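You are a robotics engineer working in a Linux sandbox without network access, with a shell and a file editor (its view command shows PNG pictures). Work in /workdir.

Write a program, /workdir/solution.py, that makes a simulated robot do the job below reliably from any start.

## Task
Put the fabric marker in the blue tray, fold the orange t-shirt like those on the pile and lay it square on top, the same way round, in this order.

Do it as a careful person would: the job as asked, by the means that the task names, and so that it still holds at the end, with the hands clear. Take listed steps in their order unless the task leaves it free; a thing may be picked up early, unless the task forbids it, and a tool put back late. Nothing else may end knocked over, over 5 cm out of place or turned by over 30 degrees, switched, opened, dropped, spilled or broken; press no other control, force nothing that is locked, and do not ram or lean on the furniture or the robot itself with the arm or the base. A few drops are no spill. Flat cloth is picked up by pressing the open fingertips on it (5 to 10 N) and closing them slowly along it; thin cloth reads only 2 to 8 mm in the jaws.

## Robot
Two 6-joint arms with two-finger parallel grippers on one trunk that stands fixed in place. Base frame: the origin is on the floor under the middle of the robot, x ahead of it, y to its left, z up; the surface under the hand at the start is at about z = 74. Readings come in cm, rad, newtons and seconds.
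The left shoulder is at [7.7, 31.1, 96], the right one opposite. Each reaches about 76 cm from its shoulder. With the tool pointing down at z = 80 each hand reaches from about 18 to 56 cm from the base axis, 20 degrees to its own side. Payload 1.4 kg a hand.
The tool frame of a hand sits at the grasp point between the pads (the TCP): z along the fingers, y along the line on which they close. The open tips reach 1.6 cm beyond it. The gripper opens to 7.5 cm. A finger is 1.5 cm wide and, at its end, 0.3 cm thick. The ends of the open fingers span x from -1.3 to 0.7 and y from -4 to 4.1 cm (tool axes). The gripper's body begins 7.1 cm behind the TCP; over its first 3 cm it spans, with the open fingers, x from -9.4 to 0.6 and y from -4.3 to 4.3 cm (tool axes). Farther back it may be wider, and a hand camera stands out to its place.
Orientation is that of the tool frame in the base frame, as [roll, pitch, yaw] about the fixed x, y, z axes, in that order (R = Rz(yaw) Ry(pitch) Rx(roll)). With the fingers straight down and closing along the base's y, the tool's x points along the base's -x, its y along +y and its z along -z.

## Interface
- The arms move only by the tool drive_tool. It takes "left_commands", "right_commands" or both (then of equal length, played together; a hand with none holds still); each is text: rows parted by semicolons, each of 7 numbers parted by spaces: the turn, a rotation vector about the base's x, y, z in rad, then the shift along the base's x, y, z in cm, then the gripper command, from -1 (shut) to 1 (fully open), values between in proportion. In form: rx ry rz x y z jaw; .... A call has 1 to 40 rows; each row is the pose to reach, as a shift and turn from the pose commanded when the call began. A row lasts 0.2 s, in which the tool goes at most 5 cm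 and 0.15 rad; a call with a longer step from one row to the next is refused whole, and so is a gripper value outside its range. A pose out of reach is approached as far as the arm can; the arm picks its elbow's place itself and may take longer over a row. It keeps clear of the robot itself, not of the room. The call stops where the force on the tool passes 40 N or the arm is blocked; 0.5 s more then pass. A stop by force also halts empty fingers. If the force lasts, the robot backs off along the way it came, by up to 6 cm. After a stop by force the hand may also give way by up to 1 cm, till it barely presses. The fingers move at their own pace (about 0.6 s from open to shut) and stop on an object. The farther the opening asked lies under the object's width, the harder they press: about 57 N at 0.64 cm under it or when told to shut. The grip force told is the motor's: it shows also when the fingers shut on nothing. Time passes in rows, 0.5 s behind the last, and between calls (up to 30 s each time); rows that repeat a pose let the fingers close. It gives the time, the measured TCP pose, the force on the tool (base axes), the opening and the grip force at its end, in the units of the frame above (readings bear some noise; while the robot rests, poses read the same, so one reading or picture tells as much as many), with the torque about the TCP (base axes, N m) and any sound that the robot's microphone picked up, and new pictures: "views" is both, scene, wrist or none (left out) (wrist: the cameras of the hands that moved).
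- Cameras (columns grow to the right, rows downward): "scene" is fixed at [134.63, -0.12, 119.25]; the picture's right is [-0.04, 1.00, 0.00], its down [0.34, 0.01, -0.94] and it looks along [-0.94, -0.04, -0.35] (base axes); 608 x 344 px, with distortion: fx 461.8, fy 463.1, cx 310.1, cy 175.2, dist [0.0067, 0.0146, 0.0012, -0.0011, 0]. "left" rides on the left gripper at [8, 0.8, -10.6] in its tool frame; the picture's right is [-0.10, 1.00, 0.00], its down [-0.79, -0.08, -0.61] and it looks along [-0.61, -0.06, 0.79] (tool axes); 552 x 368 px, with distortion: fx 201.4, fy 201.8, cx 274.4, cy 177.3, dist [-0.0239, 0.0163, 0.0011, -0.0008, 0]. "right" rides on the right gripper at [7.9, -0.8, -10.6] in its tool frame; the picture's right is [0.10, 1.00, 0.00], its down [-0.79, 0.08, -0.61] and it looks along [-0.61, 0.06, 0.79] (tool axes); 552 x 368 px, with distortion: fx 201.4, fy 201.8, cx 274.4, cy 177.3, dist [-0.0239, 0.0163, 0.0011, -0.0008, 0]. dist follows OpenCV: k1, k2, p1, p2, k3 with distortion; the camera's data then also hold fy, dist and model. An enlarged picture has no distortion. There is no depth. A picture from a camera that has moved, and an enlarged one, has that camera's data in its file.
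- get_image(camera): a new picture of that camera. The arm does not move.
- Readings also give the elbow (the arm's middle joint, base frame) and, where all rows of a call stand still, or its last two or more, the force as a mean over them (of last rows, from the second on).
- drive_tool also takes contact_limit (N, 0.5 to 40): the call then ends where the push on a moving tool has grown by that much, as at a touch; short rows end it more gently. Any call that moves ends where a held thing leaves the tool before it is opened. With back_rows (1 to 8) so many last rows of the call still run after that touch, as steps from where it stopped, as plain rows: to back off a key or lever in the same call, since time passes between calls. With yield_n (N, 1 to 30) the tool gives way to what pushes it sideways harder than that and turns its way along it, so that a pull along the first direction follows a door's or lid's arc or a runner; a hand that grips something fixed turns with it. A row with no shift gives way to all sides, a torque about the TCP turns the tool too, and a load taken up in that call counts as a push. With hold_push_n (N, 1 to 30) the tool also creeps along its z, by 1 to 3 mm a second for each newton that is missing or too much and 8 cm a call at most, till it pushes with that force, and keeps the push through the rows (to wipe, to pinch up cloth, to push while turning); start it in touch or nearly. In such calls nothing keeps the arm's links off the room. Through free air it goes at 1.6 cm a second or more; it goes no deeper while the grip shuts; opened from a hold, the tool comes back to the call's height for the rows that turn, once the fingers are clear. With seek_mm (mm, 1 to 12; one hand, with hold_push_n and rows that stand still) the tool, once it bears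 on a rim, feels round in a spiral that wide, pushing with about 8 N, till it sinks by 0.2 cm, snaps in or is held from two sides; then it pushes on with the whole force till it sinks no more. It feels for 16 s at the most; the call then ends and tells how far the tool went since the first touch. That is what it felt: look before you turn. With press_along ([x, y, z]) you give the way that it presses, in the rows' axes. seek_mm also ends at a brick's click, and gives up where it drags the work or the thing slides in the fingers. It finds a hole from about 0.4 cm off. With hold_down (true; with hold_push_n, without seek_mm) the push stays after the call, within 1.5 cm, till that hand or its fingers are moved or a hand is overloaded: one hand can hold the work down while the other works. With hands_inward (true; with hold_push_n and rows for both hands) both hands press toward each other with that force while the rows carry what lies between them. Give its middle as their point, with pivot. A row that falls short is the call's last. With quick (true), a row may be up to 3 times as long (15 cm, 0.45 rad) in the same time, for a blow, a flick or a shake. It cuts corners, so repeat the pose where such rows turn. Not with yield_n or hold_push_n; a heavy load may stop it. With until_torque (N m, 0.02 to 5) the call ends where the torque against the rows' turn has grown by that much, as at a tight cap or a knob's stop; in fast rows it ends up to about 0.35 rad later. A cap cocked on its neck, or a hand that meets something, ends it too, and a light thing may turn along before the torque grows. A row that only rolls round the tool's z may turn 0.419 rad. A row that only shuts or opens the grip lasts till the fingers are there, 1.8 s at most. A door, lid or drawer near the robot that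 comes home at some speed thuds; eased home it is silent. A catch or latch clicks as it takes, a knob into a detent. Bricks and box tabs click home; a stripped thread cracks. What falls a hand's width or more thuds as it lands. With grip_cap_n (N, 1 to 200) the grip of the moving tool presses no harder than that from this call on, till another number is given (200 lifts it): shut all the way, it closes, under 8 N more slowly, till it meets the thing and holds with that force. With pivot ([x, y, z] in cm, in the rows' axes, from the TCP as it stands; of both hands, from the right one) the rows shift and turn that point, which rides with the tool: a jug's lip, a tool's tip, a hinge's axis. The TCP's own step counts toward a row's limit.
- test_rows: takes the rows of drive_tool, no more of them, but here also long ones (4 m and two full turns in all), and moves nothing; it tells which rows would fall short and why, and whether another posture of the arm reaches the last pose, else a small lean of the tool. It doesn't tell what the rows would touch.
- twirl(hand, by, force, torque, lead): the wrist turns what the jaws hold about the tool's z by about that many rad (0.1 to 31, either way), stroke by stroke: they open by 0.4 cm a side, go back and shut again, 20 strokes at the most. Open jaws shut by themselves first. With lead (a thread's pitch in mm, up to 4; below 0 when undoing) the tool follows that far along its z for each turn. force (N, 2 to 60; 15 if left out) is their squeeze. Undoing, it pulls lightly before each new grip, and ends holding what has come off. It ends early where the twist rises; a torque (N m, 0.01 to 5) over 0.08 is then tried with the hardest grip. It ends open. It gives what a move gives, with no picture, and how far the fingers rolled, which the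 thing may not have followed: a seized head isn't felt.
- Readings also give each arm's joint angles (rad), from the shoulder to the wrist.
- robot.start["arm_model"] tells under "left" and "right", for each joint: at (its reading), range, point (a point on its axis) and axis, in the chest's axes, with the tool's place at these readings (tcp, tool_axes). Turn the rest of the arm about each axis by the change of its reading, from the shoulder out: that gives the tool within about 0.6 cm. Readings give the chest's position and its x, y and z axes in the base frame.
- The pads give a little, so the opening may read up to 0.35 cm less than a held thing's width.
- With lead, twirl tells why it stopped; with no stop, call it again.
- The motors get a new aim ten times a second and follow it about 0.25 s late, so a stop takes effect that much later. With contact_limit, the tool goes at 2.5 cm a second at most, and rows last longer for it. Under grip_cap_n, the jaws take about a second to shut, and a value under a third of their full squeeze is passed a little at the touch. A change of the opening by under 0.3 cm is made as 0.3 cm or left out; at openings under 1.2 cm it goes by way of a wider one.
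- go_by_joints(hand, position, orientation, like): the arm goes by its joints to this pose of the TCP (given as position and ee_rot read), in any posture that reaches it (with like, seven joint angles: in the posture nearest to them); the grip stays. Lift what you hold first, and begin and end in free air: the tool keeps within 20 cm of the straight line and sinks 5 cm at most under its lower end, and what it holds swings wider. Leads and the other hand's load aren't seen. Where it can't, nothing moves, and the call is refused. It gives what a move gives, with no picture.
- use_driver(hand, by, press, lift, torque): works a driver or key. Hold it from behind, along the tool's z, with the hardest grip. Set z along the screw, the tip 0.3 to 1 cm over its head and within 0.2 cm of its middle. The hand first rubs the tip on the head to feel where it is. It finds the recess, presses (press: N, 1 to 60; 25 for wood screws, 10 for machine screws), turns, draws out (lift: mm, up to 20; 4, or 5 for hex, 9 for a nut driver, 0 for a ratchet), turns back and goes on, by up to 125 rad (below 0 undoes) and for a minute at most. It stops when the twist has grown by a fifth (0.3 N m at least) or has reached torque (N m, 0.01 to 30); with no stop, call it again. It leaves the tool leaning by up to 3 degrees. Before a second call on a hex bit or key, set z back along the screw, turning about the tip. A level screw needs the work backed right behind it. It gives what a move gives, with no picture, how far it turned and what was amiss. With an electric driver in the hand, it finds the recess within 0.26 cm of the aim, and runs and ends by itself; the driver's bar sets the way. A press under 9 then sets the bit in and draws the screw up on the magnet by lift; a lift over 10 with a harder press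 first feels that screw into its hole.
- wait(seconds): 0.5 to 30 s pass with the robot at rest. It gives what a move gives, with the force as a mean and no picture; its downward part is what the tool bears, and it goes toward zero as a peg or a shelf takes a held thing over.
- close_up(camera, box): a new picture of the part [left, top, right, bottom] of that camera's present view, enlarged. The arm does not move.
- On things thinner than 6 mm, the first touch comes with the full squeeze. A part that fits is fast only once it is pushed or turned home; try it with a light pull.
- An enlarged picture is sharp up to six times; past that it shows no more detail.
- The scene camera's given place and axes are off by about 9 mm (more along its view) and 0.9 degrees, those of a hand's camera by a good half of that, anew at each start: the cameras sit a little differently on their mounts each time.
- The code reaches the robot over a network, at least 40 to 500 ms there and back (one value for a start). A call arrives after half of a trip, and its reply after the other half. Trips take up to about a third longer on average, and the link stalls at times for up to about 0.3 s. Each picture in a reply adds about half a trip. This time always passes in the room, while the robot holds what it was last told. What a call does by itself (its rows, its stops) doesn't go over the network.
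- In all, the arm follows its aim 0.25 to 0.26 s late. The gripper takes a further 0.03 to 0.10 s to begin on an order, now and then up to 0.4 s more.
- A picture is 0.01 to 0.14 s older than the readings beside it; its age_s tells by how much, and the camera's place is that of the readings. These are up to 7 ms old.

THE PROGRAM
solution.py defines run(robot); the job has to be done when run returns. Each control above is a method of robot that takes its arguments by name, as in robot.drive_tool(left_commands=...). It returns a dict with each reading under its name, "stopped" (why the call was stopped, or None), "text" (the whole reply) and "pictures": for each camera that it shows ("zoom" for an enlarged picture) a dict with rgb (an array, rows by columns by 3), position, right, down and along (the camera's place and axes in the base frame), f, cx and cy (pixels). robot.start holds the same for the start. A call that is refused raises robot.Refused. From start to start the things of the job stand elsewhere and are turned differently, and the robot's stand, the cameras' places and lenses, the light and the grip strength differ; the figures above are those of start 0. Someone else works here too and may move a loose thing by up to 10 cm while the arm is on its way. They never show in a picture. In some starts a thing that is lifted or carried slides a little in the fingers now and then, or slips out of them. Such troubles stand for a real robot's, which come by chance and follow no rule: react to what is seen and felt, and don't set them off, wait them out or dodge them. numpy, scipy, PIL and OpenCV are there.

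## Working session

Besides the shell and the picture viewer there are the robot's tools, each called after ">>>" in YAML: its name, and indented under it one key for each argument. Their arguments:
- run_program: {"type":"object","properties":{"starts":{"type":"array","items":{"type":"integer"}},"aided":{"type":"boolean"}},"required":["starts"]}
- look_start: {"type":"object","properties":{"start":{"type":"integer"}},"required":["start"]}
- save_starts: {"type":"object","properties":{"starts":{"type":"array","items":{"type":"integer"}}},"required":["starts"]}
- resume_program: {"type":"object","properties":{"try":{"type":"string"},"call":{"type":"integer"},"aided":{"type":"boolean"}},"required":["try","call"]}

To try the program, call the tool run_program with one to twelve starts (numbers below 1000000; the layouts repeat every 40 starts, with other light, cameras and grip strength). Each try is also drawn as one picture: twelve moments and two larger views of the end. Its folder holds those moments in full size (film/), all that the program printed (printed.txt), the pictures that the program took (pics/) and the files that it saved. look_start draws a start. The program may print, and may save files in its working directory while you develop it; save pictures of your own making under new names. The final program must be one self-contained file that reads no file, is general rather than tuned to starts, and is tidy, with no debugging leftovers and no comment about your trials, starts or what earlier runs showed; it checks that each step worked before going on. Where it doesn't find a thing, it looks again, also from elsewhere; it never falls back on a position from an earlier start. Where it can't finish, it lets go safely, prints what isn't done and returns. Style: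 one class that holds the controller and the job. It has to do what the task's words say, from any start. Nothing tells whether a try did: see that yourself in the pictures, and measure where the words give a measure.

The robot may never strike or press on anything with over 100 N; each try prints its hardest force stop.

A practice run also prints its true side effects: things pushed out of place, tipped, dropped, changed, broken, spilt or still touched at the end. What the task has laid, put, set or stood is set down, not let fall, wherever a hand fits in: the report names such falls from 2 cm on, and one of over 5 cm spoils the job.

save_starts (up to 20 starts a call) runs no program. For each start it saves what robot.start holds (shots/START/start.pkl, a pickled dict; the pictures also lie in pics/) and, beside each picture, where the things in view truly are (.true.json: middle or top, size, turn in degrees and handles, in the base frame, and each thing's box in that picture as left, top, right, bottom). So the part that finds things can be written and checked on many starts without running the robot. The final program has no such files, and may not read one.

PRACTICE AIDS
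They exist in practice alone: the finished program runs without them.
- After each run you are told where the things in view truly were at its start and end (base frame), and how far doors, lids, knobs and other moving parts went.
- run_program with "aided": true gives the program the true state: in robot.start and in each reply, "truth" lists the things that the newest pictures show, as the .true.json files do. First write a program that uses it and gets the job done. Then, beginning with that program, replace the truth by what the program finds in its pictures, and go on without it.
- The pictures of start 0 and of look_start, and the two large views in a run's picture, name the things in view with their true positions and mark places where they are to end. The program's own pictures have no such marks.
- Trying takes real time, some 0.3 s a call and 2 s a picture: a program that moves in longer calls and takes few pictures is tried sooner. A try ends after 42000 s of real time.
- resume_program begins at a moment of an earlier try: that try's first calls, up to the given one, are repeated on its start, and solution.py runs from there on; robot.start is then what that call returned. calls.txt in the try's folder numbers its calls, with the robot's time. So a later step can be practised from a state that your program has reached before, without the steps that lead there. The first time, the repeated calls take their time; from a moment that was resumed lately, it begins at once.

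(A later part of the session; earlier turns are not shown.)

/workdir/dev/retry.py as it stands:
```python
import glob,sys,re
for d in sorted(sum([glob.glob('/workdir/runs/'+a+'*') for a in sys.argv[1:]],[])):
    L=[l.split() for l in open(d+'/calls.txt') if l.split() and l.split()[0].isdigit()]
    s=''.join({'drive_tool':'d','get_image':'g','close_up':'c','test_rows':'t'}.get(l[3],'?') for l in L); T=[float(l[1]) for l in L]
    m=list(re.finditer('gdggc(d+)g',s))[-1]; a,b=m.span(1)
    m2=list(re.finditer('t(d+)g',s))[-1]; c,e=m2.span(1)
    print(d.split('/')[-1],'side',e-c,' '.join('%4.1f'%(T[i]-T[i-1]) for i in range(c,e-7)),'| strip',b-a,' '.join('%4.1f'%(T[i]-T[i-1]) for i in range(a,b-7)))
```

>>> run_program:
  starts: [325,326,327,328,329,330,331,332,333,334,335,336]

```text
start 325: the program ran to its end; ended at 231 s after 86 calls; force stops 0; side effects: none; picture: runs/075_start325/film.png
truly, at the start (base frame, cm): fabric marker middle [56.3, 31.7, 74.8], turned 10.0 degrees; blue tray top [54.4, -35.8, 74.4], turned -96.0 degrees; orange t-shirt middle [42.8, 1.0, 74.2], its own corners (two of the hem, then the upper outer ends) [[18.5, 16.0, 74.2], [20.9, -17.2, 74.2], [56.0, -23.3, 74.3], [52.5, 27.0, 74.3]], the middle of its top edge [63.1, 2.5, 74.2], 100% lying open; folded orange t-shirt middle [31.1, -32.0, 79.2], turned -95.0 degrees; folded orange t-shirt middle [31.0, -32.2, 77.1], turned -94.0 degrees; folded orange t-shirt middle [31.5, -33.0, 75.0], turned -96.0 degrees; blue tray middle [54.4, -35.8, 75.5], turned -96.0 degrees
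truly, at the end (base frame, cm): fabric marker middle [53.8, -35.9, 75.2], turned -95.0 degrees; blue tray top [54.5, -35.9, 74.4], turned -96.0 degrees; orange t-shirt middle [30.5, -32.3, 81.9], its own corners (two of the hem, then the upper outer ends) [[37.8, -28.7, 81.2], [40.1, -33.7, 81.4], [36.0, -26.5, 83.0], [33.7, -38.4, 82.9]], the middle of its top edge [41.3, -33.3, 80.4], 25% lying open; folded orange t-shirt middle [31.1, -32.0, 79.2], turned -95.0 degrees; folded orange t-shirt middle [31.0, -32.2, 77.1], turned -94.0 degrees; folded orange t-shirt middle [31.5, -33.1, 75.0], turned -96.0 degrees; blue tray middle [54.5, -35.9, 75.5], turned -96.0 degrees
Done: the marker is in the tray and the t-shirt lies folded on the pile.

start 326: the program ran to its end; ended at 225 s after 85 calls; force stops 0; side effects: none; picture: runs/075_start326/film.png
truly, at the start (base frame, cm): fabric marker middle [55.0, 37.9, 74.8], turned -49.0 degrees; blue tray top [57.6, -39.4, 74.4], turned -72.0 degrees; orange t-shirt middle [42.8, 1.0, 74.2], its own corners (two of the hem, then the upper outer ends) [[18.5, 16.0, 74.2], [20.9, -17.2, 74.2], [56.0, -23.3, 74.3], [52.5, 27.0, 74.3]], the middle of its top edge [63.1, 2.5, 74.2], 100% lying open; folded orange t-shirt middle [31.5, -35.1, 79.2], turned -85.0 degrees; folded orange t-shirt middle [31.6, -34.7, 77.1], turned -84.0 degrees; folded orange t-shirt middle [32.3, -35.4, 75.0], turned -87.0 degrees; blue tray middle [57.6, -39.4, 75.5], turned -72.0 degrees
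truly, at the end (base frame, cm): fabric marker middle [57.0, -39.3, 75.2], turned -71.0 degrees; blue tray top [57.5, -39.4, 74.4], turned -72.0 degrees; orange t-shirt middle [30.4, -35.3, 81.8], its own corners (two of the hem, then the upper outer ends) [[37.3, -33.0, 81.6], [38.9, -35.5, 81.2], [35.7, -33.2, 81.8], [34.3, -40.9, 81.6]], the middle of its top edge [42.1, -34.7, 80.4], 26% lying open; folded orange t-shirt middle [31.5, -35.1, 79.2], turned -85.0 degrees; folded orange t-shirt middle [31.6, -34.7, 77.1], turned -84.0 degrees; folded orange t-shirt middle [32.3, -35.4, 75.0], turned -87.0 degrees; blue tray middle [57.5, -39.4, 75.5], turned -72.0 degrees
Done: the marker is in the tray and the t-shirt lies folded on the pile.

start 327: the program ran to its end; ended at 216 s after 85 calls; force stops 0; side effects: none; picture: runs/075_start327/film.png
truly, at the start (base frame, cm): fabric marker middle [61.0, 31.8, 74.8], turned -33.0 degrees; blue tray top [53.6, -39.7, 74.4], turned -76.0 degrees; orange t-shirt middle [42.8, 1.0, 74.2], its own corners (two of the hem, then the upper outer ends) [[18.5, 16.0, 74.2], [20.9, -17.2, 74.2], [56.0, -23.3, 74.3], [52.5, 27.0, 74.3]], the middle of its top edge [63.1, 2.5, 74.2], 100% lying open; folded orange t-shirt middle [30.1, -36.8, 79.2], turned -92.0 degrees; folded orange t-shirt middle [30.0, -36.9, 77.1], turned -91.0 degrees; folded orange t-shirt middle [30.5, -37.7, 75.0], turned -94.0 degrees
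truly, at the end (base frame, cm): fabric marker middle [53.4, -40.8, 75.2], turned -75.0 degrees; blue tray top [53.5, -39.7, 74.4], turned -76.0 degrees; orange t-shirt middle [29.7, -36.5, 81.7], its own corners (two of the hem, then the upper outer ends) [[38.7, -32.9, 80.7], [38.8, -43.6, 80.6], [36.1, -32.5, 81.0], [34.3, -43.4, 82.8]], the middle of its top edge [40.7, -35.2, 80.4], 27% lying open; folded orange t-shirt middle [30.1, -36.8, 79.2], turned -92.0 degrees; folded orange t-shirt middle [30.0, -36.9, 77.1], turned -91.0 degrees; folded orange t-shirt middle [30.5, -37.7, 75.0], turned -94.0 degrees; blue tray middle [53.5, -39.7, 75.5], turned -76.0 degrees
Done: the marker is in the tray and the t-shirt lies folded on the pile.

start 328: the program ran to its end; ended at 221 s after 85 calls; force stops 0; side effects: none; picture: runs/075_start328/film.png
truly, at the start (base frame, cm): fabric marker middle [53.9, 35.7, 74.8], turned -42.0 degrees; blue tray top [55.3, -37.1, 74.4], turned -104.0 degrees; orange t-shirt middle [42.8, 1.0, 74.2], its own corners (two of the hem, then the upper outer ends) [[18.5, 16.0, 74.2], [20.9, -17.2, 74.2], [56.0, -23.3, 74.3], [52.5, 27.0, 74.3]], the middle of its top edge [63.1, 2.5, 74.2], 100% lying open; folded orange t-shirt middle [30.1, -33.3, 79.2], turned -87.0 degrees; folded orange t-shirt middle [30.2, -33.0, 77.1], turned -86.0 degrees; folded orange t-shirt middle [30.9, -33.8, 75.0], turned -89.0 degrees
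truly, at the end (base frame, cm): fabric marker middle [54.9, -37.1, 75.2], turned 76.0 degrees; blue tray top [55.3, -37.1, 74.4], turned -104.0 degrees; orange t-shirt middle [29.5, -33.6, 81.9], its own corners (two of the hem, then the upper outer ends) [[38.0, -30.6, 81.1], [37.7, -34.6, 81.8], [33.6, -29.2, 81.9], [33.2, -38.3, 82.3]], the middle of its top edge [41.2, -33.7, 80.4], 25% lying open; folded orange t-shirt middle [30.1, -33.3, 79.2], turned -87.0 degrees; folded orange t-shirt middle [30.2, -33.0, 77.1], turned -86.0 degrees; folded orange t-shirt middle [30.9, -33.8, 75.0], turned -89.0 degrees; blue tray middle [55.3, -37.1, 75.5], turned -104.0 degrees
Done: the marker is in the tray and the t-shirt lies folded on the pile.

start 329: the program ran to its end; ended at 223 s after 95 calls; force stops 0; side effects: none; picture: runs/075_start329/film.png
truly, at the start (base frame, cm): fabric marker middle [50.4, 38.8, 74.8], turned 4.0 degrees; blue tray top [59.5, -38.0, 74.4], turned -80.0 degrees; orange t-shirt middle [42.8, 1.0, 74.2], its own corners (two of the hem, then the upper outer ends) [[18.5, 16.0, 74.2], [20.9, -17.2, 74.2], [56.0, -23.3, 74.3], [52.5, 27.0, 74.3]], the middle of its top edge [63.1, 2.5, 74.2], 100% lying open; folded orange t-shirt middle [31.0, -32.7, 79.2], turned -87.0 degrees; folded orange t-shirt middle [31.1, -32.4, 77.1], turned -85.0 degrees; folded orange t-shirt middle [31.8, -33.1, 75.0], turned -88.0 degrees
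truly, at the end (base frame, cm): fabric marker middle [58.3, -38.1, 75.2], turned -78.0 degrees; blue tray top [59.4, -38.0, 74.4], turned -80.0 degrees; orange t-shirt middle [30.6, -32.8, 81.6], its own corners (two of the hem, then the upper outer ends) [[39.9, -27.4, 81.3], [39.6, -34.0, 81.3], [36.4, -34.9, 81.3], [35.0, -39.4, 81.8]], the middle of its top edge [42.1, -31.9, 80.3], 27% lying open; folded orange t-shirt middle [31.0, -32.7, 79.2], turned -87.0 degrees; folded orange t-shirt middle [31.1, -32.4, 77.1], turned -85.0 degrees; folded orange t-shirt middle [31.8, -33.1, 75.0], turned -88.0 degrees; blue tray middle [59.4, -38.0, 75.5], turned -80.0 degrees
Done: the marker is in the tray and the t-shirt lies folded on the pile.

start 330: the program ran to its end; ended at 250 s after 90 calls; force stops 0; side effects: none; picture: runs/075_start330/film.png
truly, at the start (base frame, cm): fabric marker middle [48.8, 39.6, 74.8], turned 10.0 degrees; blue tray top [57.0, -36.5, 74.4], turned -124.0 degrees; orange t-shirt middle [42.8, 1.0, 74.2], its own corners (two of the hem, then the upper outer ends) [[18.5, 16.0, 74.2], [20.9, -17.2, 74.2], [56.0, -23.3, 74.3], [52.5, 27.0, 74.3]], the middle of its top edge [63.1, 2.5, 74.2], 100% lying open; folded orange t-shirt middle [30.6, -34.4, 79.2], turned -95.0 degrees; folded orange t-shirt middle [30.5, -34.7, 77.1], turned -94.0 degrees; folded orange t-shirt middle [31.0, -35.5, 75.0], turned -97.0 degrees; blue tray middle [57.0, -36.5, 75.5], turned -124.0 degrees
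truly, at the end (base frame, cm): fabric marker middle [56.4, -36.6, 75.2], turned 55.0 degrees; blue tray top [57.0, -36.5, 74.4], turned -124.0 degrees; orange t-shirt middle [30.0, -34.5, 81.7], its own corners (two of the hem, then the upper outer ends) [[38.5, -32.1, 80.4], [38.6, -35.8, 81.7], [35.2, -30.3, 82.3], [33.1, -42.2, 81.3]], the middle of its top edge [41.1, -36.0, 80.4], 26% lying open; folded orange t-shirt middle [30.6, -34.4, 79.2], turned -95.0 degrees; folded orange t-shirt middle [30.5, -34.7, 77.1], turned -94.0 degrees; folded orange t-shirt middle [31.0, -35.5, 75.0], turned -97.0 degrees; blue tray middle [57.0, -36.5, 75.5], turned -124.0 degrees
Done: the marker is in the tray and the t-shirt lies folded on the pile.

start 331: the program ran to its end; ended at 218 s after 85 calls; force stops 0; side effects: none; picture: runs/075_start331/film.png
truly, at the start (base frame, cm): fabric marker middle [40.9, 34.7, 74.8], turned -9.0 degrees; blue tray top [52.5, -34.7, 74.4], turned -92.0 degrees; orange t-shirt middle [42.8, 1.0, 74.2], its own corners (two of the hem, then the upper outer ends) [[18.5, 16.0, 74.2], [20.9, -17.2, 74.2], [56.0, -23.3, 74.3], [52.5, 27.0, 74.3]], the middle of its top edge [63.1, 2.5, 74.2], 100% lying open; folded orange t-shirt middle [31.5, -32.6, 79.2], turned -95.0 degrees; folded orange t-shirt middle [31.4, -33.0, 77.1], turned -94.0 degrees; folded orange t-shirt middle [31.9, -33.8, 75.0], turned -97.0 degrees; blue tray middle [52.5, -34.7, 75.5], turned -92.0 degrees
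truly, at the end (base frame, cm): fabric marker middle [51.8, -35.0, 75.2], turned -90.0 degrees; blue tray top [52.5, -34.7, 74.4], turned -92.0 degrees; orange t-shirt middle [30.8, -31.6, 81.7], its own corners (two of the hem, then the upper outer ends) [[40.0, -28.9, 81.3], [40.3, -36.8, 81.3], [37.1, -33.8, 81.4], [36.2, -35.4, 82.8]], the middle of its top edge [41.9, -31.4, 81.0], 26% lying open; folded orange t-shirt middle [31.5, -32.6, 79.2], turned -95.0 degrees; folded orange t-shirt middle [31.4, -33.0, 77.1], turned -94.0 degrees; folded orange t-shirt middle [31.9, -33.8, 75.0], turned -97.0 degrees; blue tray middle [52.5, -34.7, 75.5], turned -92.0 degrees
Done: the marker is in the tray and the t-shirt lies folded on the pile.

start 332: the program ran to its end; ended at 219 s after 85 calls; force stops 0; side effects: none; picture: runs/075_start332/film.png
truly, at the start (base frame, cm): fabric marker middle [46.7, 37.9, 74.8], turned -47.0 degrees; blue tray top [57.6, -35.8, 74.4], turned -73.0 degrees; orange t-shirt middle [42.8, 1.0, 74.2], its own corners (two of the hem, then the upper outer ends) [[18.5, 16.0, 74.2], [20.9, -17.2, 74.2], [56.0, -23.3, 74.3], [52.5, 27.0, 74.3]], the middle of its top edge [63.1, 2.5, 74.2], 100% lying open; folded orange t-shirt middle [30.1, -30.0, 79.2], turned -90.0 degrees; folded orange t-shirt middle [30.2, -29.9, 77.1], turned -89.0 degrees; folded orange t-shirt middle [30.5, -30.6, 75.0], turned -91.0 degrees; blue tray middle [57.6, -35.8, 75.5], turned -73.0 degrees
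truly, at the end (base frame, cm): fabric marker middle [57.0, -36.2, 75.2], turned -72.0 degrees; blue tray top [57.6, -35.8, 74.4], turned -73.0 degrees; orange t-shirt middle [29.5, -29.3, 81.9], its own corners (two of the hem, then the upper outer ends) [[37.3, -28.1, 81.1], [37.4, -28.0, 81.8], [34.1, -26.9, 82.8], [34.6, -33.8, 81.8]], the middle of its top edge [40.7, -30.2, 80.4], 25% lying open; folded orange t-shirt middle [30.0, -30.0, 79.2], turned -90.0 degrees; folded orange t-shirt middle [30.2, -29.9, 77.1], turned -89.0 degrees; folded orange t-shirt middle [30.5, -30.6, 75.0], turned -91.0 degrees; blue tray middle [57.6, -35.8, 75.5], turned -73.0 degrees
Done: the marker is in the tray and the t-shirt lies folded on the pile.

start 333: the program ran to its end; ended at 242 s after 85 calls; force stops 0; side effects: none; picture: runs/075_start333/film.png
truly, at the start (base frame, cm): fabric marker middle [50.3, 35.1, 74.8], turned -2.0 degrees; blue tray top [66.0, -30.6, 74.4], turned -95.0 degrees; orange t-shirt middle [42.8, 1.0, 74.2], its own corners (two of the hem, then the upper outer ends) [[18.5, 16.0, 74.2], [20.9, -17.2, 74.2], [56.0, -23.3, 74.3], [52.5, 27.0, 74.3]], the middle of its top edge [63.1, 2.5, 74.2], 100% lying open; folded orange t-shirt middle [29.9, -31.5, 79.2], turned -89.0 degrees; folded orange t-shirt middle [30.0, -31.4, 77.1], turned -88.0 degrees; folded orange t-shirt middle [30.4, -32.1, 75.0], turned -91.0 degrees; blue tray middle [66.0, -30.6, 75.5], turned -95.0 degrees
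truly, at the end (base frame, cm): fabric marker middle [65.3, -30.6, 75.2], turned 82.0 degrees; blue tray top [65.9, -30.6, 74.4], turned -95.0 degrees; orange t-shirt middle [29.0, -31.4, 82.0], its own corners (two of the hem, then the upper outer ends) [[35.6, -28.5, 81.1], [37.2, -32.2, 80.7], [32.8, -26.6, 81.9], [34.1, -36.4, 82.5]], the middle of its top edge [40.4, -31.7, 80.4], 26% lying open; folded orange t-shirt middle [29.8, -31.5, 79.2], turned -89.0 degrees; folded orange t-shirt middle [30.0, -31.4, 77.1], turned -88.0 degrees; folded orange t-shirt middle [30.4, -32.1, 75.0], turned -91.0 degrees
Done: the marker is in the tray and the t-shirt lies folded on the pile.

start 334: the program ran to its end; ended at 232 s after 85 calls; force stops 0; side effects: none; picture: runs/075_start334/film.png
truly, at the start (base frame, cm): fabric marker middle [44.3, 34.3, 74.8], turned -45.0 degrees; blue tray top [58.8, -36.7, 74.4], turned -67.0 degrees; orange t-shirt middle [42.8, 1.0, 74.2], its own corners (two of the hem, then the upper outer ends) [[18.5, 16.0, 74.2], [20.9, -17.2, 74.2], [56.0, -23.3, 74.3], [52.5, 27.0, 74.3]], the middle of its top edge [63.1, 2.5, 74.2], 100% lying open; folded orange t-shirt middle [31.6, -37.1, 79.2], turned -87.0 degrees; folded orange t-shirt middle [31.7, -36.8, 77.1], turned -86.0 degrees; folded orange t-shirt middle [32.3, -37.5, 75.0], turned -88.0 degrees; blue tray middle [58.8, -36.7, 75.5], turned -67.0 degrees
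truly, at the end (base frame, cm): fabric marker middle [58.0, -36.6, 75.2], turned -66.0 degrees; blue tray top [58.8, -36.7, 74.4], turned -67.0 degrees; orange t-shirt middle [30.6, -36.9, 81.8], its own corners (two of the hem, then the upper outer ends) [[37.7, -35.3, 82.0], [38.0, -36.7, 81.9], [37.4, -32.3, 82.5], [35.2, -43.5, 82.3]], the middle of its top edge [42.0, -35.9, 80.4], 26% lying open; folded orange t-shirt middle [31.5, -37.1, 79.2], turned -87.0 degrees; folded orange t-shirt middle [31.6, -36.8, 77.1], turned -86.0 degrees; folded orange t-shirt middle [32.3, -37.5, 75.0], turned -88.0 degrees; blue tray middle [58.8, -36.7, 75.5], turned -67.0 degrees
Done: the marker is in the tray and the t-shirt lies folded on the pile.

start 335: the program ran to its end; ended at 254 s after 85 calls; force stops 0; side effects: none; picture: runs/075_start335/film.png
truly, at the start (base frame, cm): fabric marker middle [40.8, 28.8, 74.8], turned 2.0 degrees; blue tray top [59.4, -40.0, 74.4], turned -115.0 degrees; orange t-shirt middle [42.8, 1.0, 74.2], its own corners (two of the hem, then the upper outer ends) [[18.5, 16.0, 74.2], [20.9, -17.2, 74.2], [56.0, -23.3, 74.3], [52.5, 27.0, 74.3]], the middle of its top edge [63.1, 2.5, 74.2], 100% lying open; folded orange t-shirt middle [31.3, -31.3, 79.2], turned -85.0 degrees; folded orange t-shirt middle [31.4, -30.9, 77.1], turned -84.0 degrees; folded orange t-shirt middle [32.1, -31.6, 75.0], turned -86.0 degrees
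truly, at the end (base frame, cm): fabric marker middle [58.6, -39.3, 75.2], turned 64.0 degrees; orange t-shirt middle [30.4, -31.0, 81.7], its own corners (two of the hem, then the upper outer ends) [[38.6, -26.3, 80.5], [39.5, -35.7, 80.7], [35.9, -29.9, 80.9], [36.1, -36.3, 83.1]], the middle of its top edge [41.8, -28.5, 80.4], 28% lying open; folded orange t-shirt middle [31.3, -31.3, 79.2], turned -85.0 degrees; folded orange t-shirt middle [31.4, -30.9, 77.1], turned -84.0 degrees; folded orange t-shirt middle [32.1, -31.6, 75.0], turned -86.0 degrees; blue tray middle [59.2, -39.9, 75.5], turned -115.0 degrees
Done: the marker is in the tray and the t-shirt lies folded on the pile.

start 336: the program ran to its end; ended at 210 s after 85 calls; force stops 0; side effects: none; picture: runs/075_start336/film.png
truly, at the start (base frame, cm): fabric marker middle [47.2, 36.9, 74.8], turned -24.0 degrees; blue tray top [58.4, -38.3, 74.4], turned -88.0 degrees; orange t-shirt middle [42.8, 1.0, 74.2], its own corners (two of the hem, then the upper outer ends) [[18.5, 16.0, 74.2], [20.9, -17.2, 74.2], [56.0, -23.3, 74.3], [52.5, 27.0, 74.3]], the middle of its top edge [63.1, 2.5, 74.2], 100% lying open; folded orange t-shirt middle [31.0, -35.1, 79.2], turned -84.0 degrees; folded orange t-shirt middle [31.1, -34.6, 77.1], turned -83.0 degrees; folded orange t-shirt middle [31.8, -35.3, 75.0], turned -86.0 degrees; blue tray middle [58.4, -38.3, 75.5], turned -88.0 degrees
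truly, at the end (base frame, cm): fabric marker middle [57.2, -38.8, 75.2], turned -87.0 degrees; blue tray top [58.4, -38.3, 74.4], turned -88.0 degrees; orange t-shirt middle [30.3, -35.2, 81.5], its own corners (two of the hem, then the upper outer ends) [[40.6, -28.9, 80.7], [39.4, -37.9, 81.5], [34.5, -29.4, 81.6], [35.4, -42.0, 82.3]], the middle of its top edge [41.6, -35.0, 80.4], 27% lying open; folded orange t-shirt middle [31.0, -35.1, 79.2], turned -84.0 degrees; folded orange t-shirt middle [31.1, -34.6, 77.1], turned -83.0 degrees; folded orange t-shirt middle [31.8, -35.3, 75.0], turned -86.0 degrees; blue tray middle [58.4, -38.3, 75.5], turned -88.0 degrees
Done: the marker is in the tray and the t-shirt lies folded on the pile.
```

>>> save_starts:
  starts: [325,326,327,328,329,330,331,332,333,334,335,336]

```text
shots/325: start.pkl, pics/000_scene.true.json, pics/000_right.true.json, pics/000_left.true.json
shots/326: start.pkl, pics/000_scene.true.json, pics/000_right.true.json, pics/000_left.true.json
shots/327: start.pkl, pics/000_scene.true.json, pics/000_right.true.json, pics/000_left.true.json
shots/328: start.pkl, pics/000_scene.true.json, pics/000_right.true.json, pics/000_left.true.json
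shots/329: start.pkl, pics/000_scene.true.json, pics/000_right.true.json, pics/000_left.true.json
shots/330: start.pkl, pics/000_scene.true.json, pics/000_right.true.json, pics/000_left.true.json
shots/331: start.pkl, pics/000_scene.true.json, pics/000_right.true.json, pics/000_left.true.json
shots/332: start.pkl, pics/000_scene.true.json, pics/000_right.true.json, pics/000_left.true.json
shots/333: start.pkl, pics/000_scene.true.json, pics/000_right.true.json, pics/000_left.true.json
shots/334: start.pkl, pics/000_scene.true.json, pics/000_right.true.json, pics/000_left.true.json
shots/335: start.pkl, pics/000_scene.true.json, pics/000_right.true.json, pics/000_left.true.json
shots/336: start.pkl, pics/000_scene.true.json, pics/000_right.true.json, pics/000_left.true.json
```

```bash
cd /workdir; cmp solution.py dev/final_075.py && cmp solution.py runs/075_start336/solution.py && echo same; cd dev; export OMP_NUM_THREADS=1 OPENBLAS_NUM_THREADS=1; python3 retry.py 075; timeout 550 python3 judge.py 075
```

```text
same
075_start325 side 12  3.0  1.0  9.9  1.8  1.8 | strip 11  4.4  2.0  9.8  1.8
075_start326 side 12  3.0  0.9  9.7  1.7  1.6 | strip 11  4.4  1.4  9.7  1.7
075_start327 side 12  2.9  0.8  9.0  1.7  1.5 | strip 11  4.2  1.4  9.6  1.8
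075_start328 side 12  3.0  0.9  9.6  1.8  1.7 | strip 11  4.3  1.7 10.0  2.2
075_start329 side 12  2.8  0.8  9.8  1.6  1.4 | strip 11  4.2  1.2  4.3  1.6
075_start330 side 17  3.1  1.0  9.4  1.9  7.5  1.5  1.0  9.4  1.9  1.6 | strip 11  4.5  2.1  9.1  1.8
075_start331 side 12  2.9  0.9  9.0  1.9  1.5 | strip 11  4.3  1.7  9.6  2.1
075_start332 side 12  3.0  0.9 10.2  1.7  1.5 | strip 11  4.3  1.9 10.0  1.7
075_start333 side 12  3.2  1.2 10.4  2.0  1.8 | strip 11  4.7  2.0  5.6  2.0
075_start334 side 12  3.0  1.1  9.2  1.8  1.6 | strip 11  4.5  1.8  9.3  2.3
075_start335 side 12  3.3  1.2 15.3  2.1  1.8 | strip 11  4.8  1.5 10.3  2.1
075_start336 side 12  2.8  0.8  9.3  1.6  1.6 | strip 11  4.2  1.4  9.1  1.6
075_start325 pile u -12.5 11.6 v -9.6 9.2 | with shirt u -11.0 11.6 v -9.2 9.1 | top +3.8 like 0.91 off +1.2 +0.0
075_start326 pile u -11.5 11.2 v -9.3 9.3 | with shirt u -11.3 12.0 v -9.0 9.0 | top +3.8 like 0.88 off +1.5 +0.2
075_start327 pile u -11.4 11.4 v -9.2 9.2 | with shirt u -11.3 12.1 v -9.4 10.2 | top +3.0 like 0.86 off +1.0 +1.5
075_start328 pile u -11.5 11.3 v -9.4 9.2 | with shirt u -10.7 12.5 v -9.0 8.7 | top +3.8 like 0.86 off +1.8 -0.2
075_start329 pile u -11.4 11.5 v -9.5 9.3 | with shirt u -10.9 12.0 v -8.9 9.7 | top +3.2 like 0.91 off +1.8 +0.5
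075_start330 pile u -12.1 11.2 v -9.6 9.4 | with shirt u -10.9 12.0 v -10.2 9.0 | top +3.2 like 0.77 off +1.2 +0.5
075_start331 pile u -12.1 11.3 v -9.5 9.2 | with shirt u -11.3 12.5 v -8.3 11.1 | top +2.8 like 0.86 off +1.0 +2.0
075_start332 pile u -11.5 11.2 v -9.2 9.1 | with shirt u -10.8 11.9 v -8.4 9.1 | top +5.5 like 0.82 off +1.5 +0.5
075_start333 pile u -11.4 11.3 v -9.3 9.1 | with shirt u -11.2 12.0 v -9.0 8.8 | top +4.2 like 0.90 off +1.2 +0.2
075_start334 pile u -11.4 11.4 v -9.2 9.1 | with shirt u -11.4 11.7 v -9.6 9.2 | top +3.5 like 0.92 off +1.0 +0.5
075_start335 pile u -11.4 11.4 v -9.5 9.2 | with shirt u -11.3 12.0 v -9.0 10.2 | top +3.5 like 0.87 off +1.2 +1.8
075_start336 pile u -11.5 11.4 v -9.0 9.1 | with shirt u -11.2 12.6 v -10.0 9.2 | top +3.2 like 0.70 off +1.0 +0.5
```

View /workdir/pics/a.png

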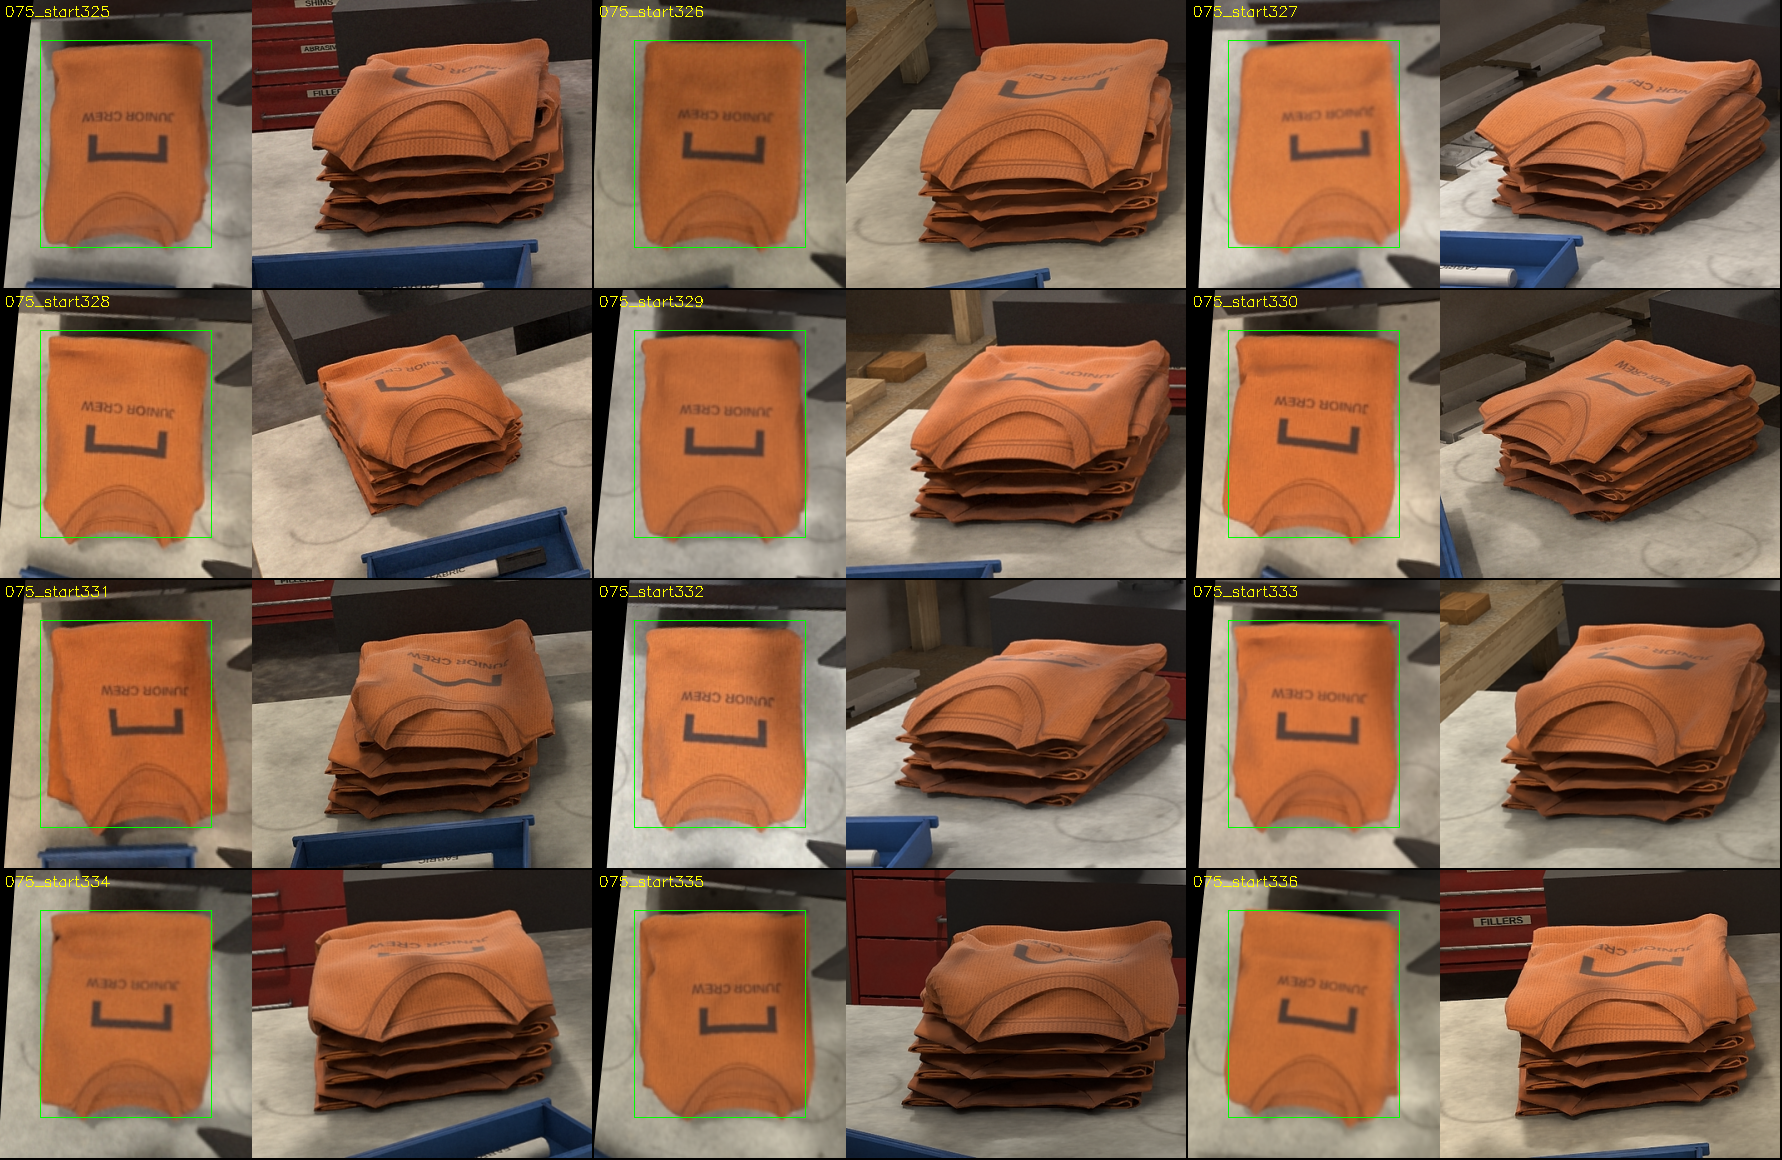

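```bash
cd /workdir; python3 - <<'EOF'
for s in (328,329,325):
    L=[l.split() for l in open(f'runs/075_start{s}/calls.txt') if l.split() and l.split()[0].isdigit()]
    print(s,''.join({'drive_tool':'d','get_image':'g','close_up':'c','test_rows':'t'}.get(l[3],'?') for l in L))
EOF
grep -nE "open\(|pickle|truth|imwrite|^import|^from|^class |^def |print\(" solution.py; grep -niE "#.*(trial|start [0-9]|earlier|debug|todo)" solution.py; cmp solution.py dev/final_075.py && echo same
```

```text
328 dggdggdggdggdggccdgddddddddgdccdgdddddcdddgdccdggtttddddddddddddgdggcdddddddddddgdgdc
329 dggdggdggdggdggccdgddddgdccdgddddddddgdccdgdddddcdddgdccdggtttddddddddddddgdggcdddddddddddgdgdc
325 dggdggdggdggdggccdgddddddddgdccdgddddddcdddgdccdggtttddddddddddddgdggcdddddddddddgdgdc
6:import re
7:from contextlib import suppress
8:from math import acos, asin, atan2, cos, hypot, pi, sin
10:import cv2
11:import numpy as np
12:from scipy import ndimage
13:from scipy.spatial.transform import Rotation
47:def turn(vector):
51:def turn_vector(matrix):
55:def unit(angle):
59:def wrap(angle, period=2 * pi):
63:def tool(yaw, pitch=0.0):
68:def eased(count):
75:def around(point, radius):
79:def is_bare(tint):
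83:def is_orange(tint):
87:def is_blue(tint):
91:class Failed(Exception):
95:class ShirtFolder:
1451:            print("Done: the marker is in the tray and the t-shirt lies folded on the pile.")
1453:            print(f"Not done: {' and '.join(undone)}, since {trouble}.")
1457:                print(f"The hands could not be taken back, since {trouble}.")
1460:def run(robot):
same
```

View /workdir/runs/075_start329/film.png

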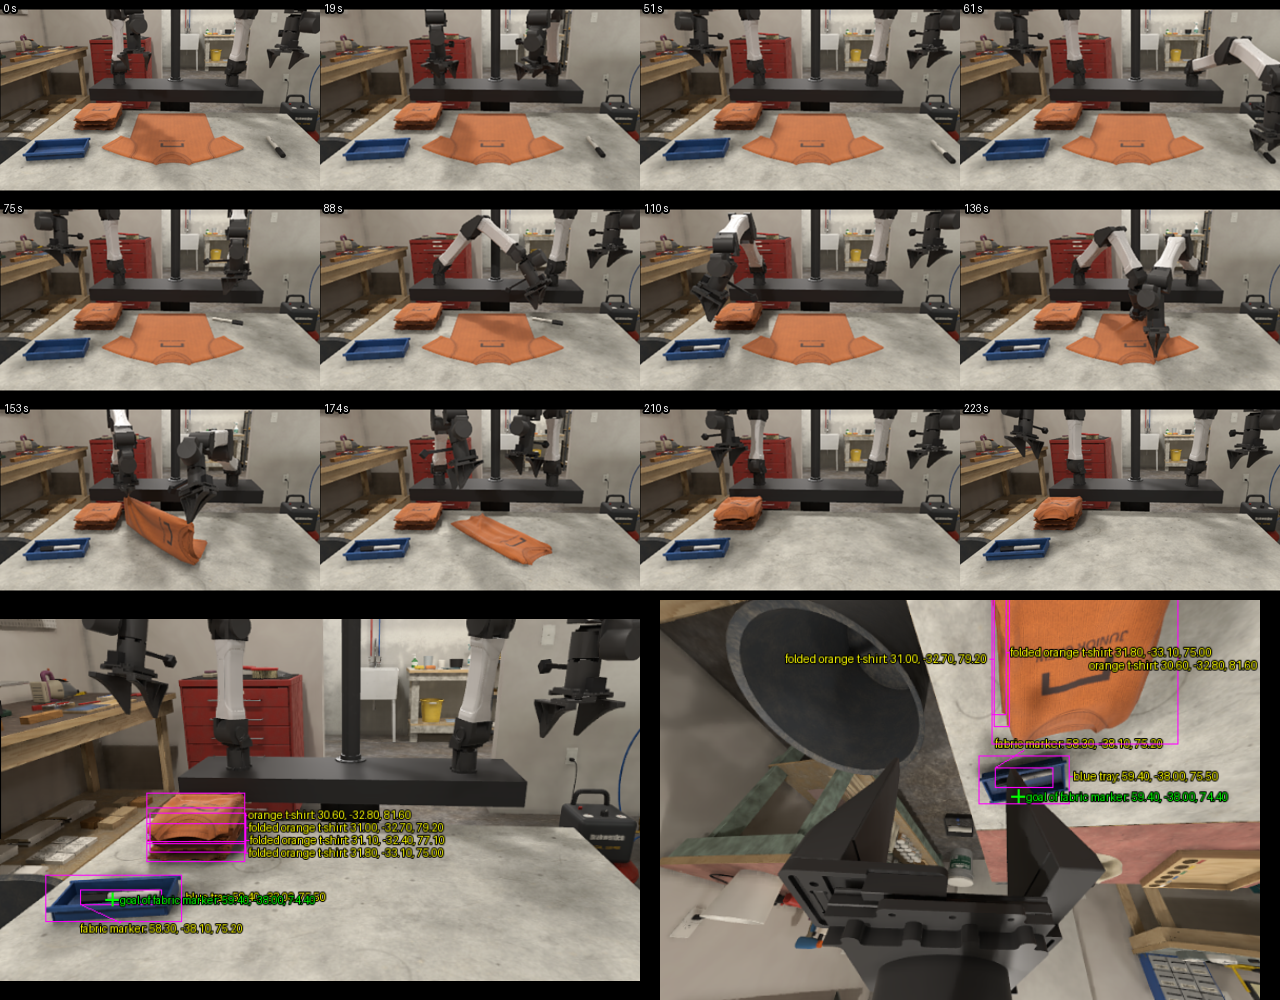

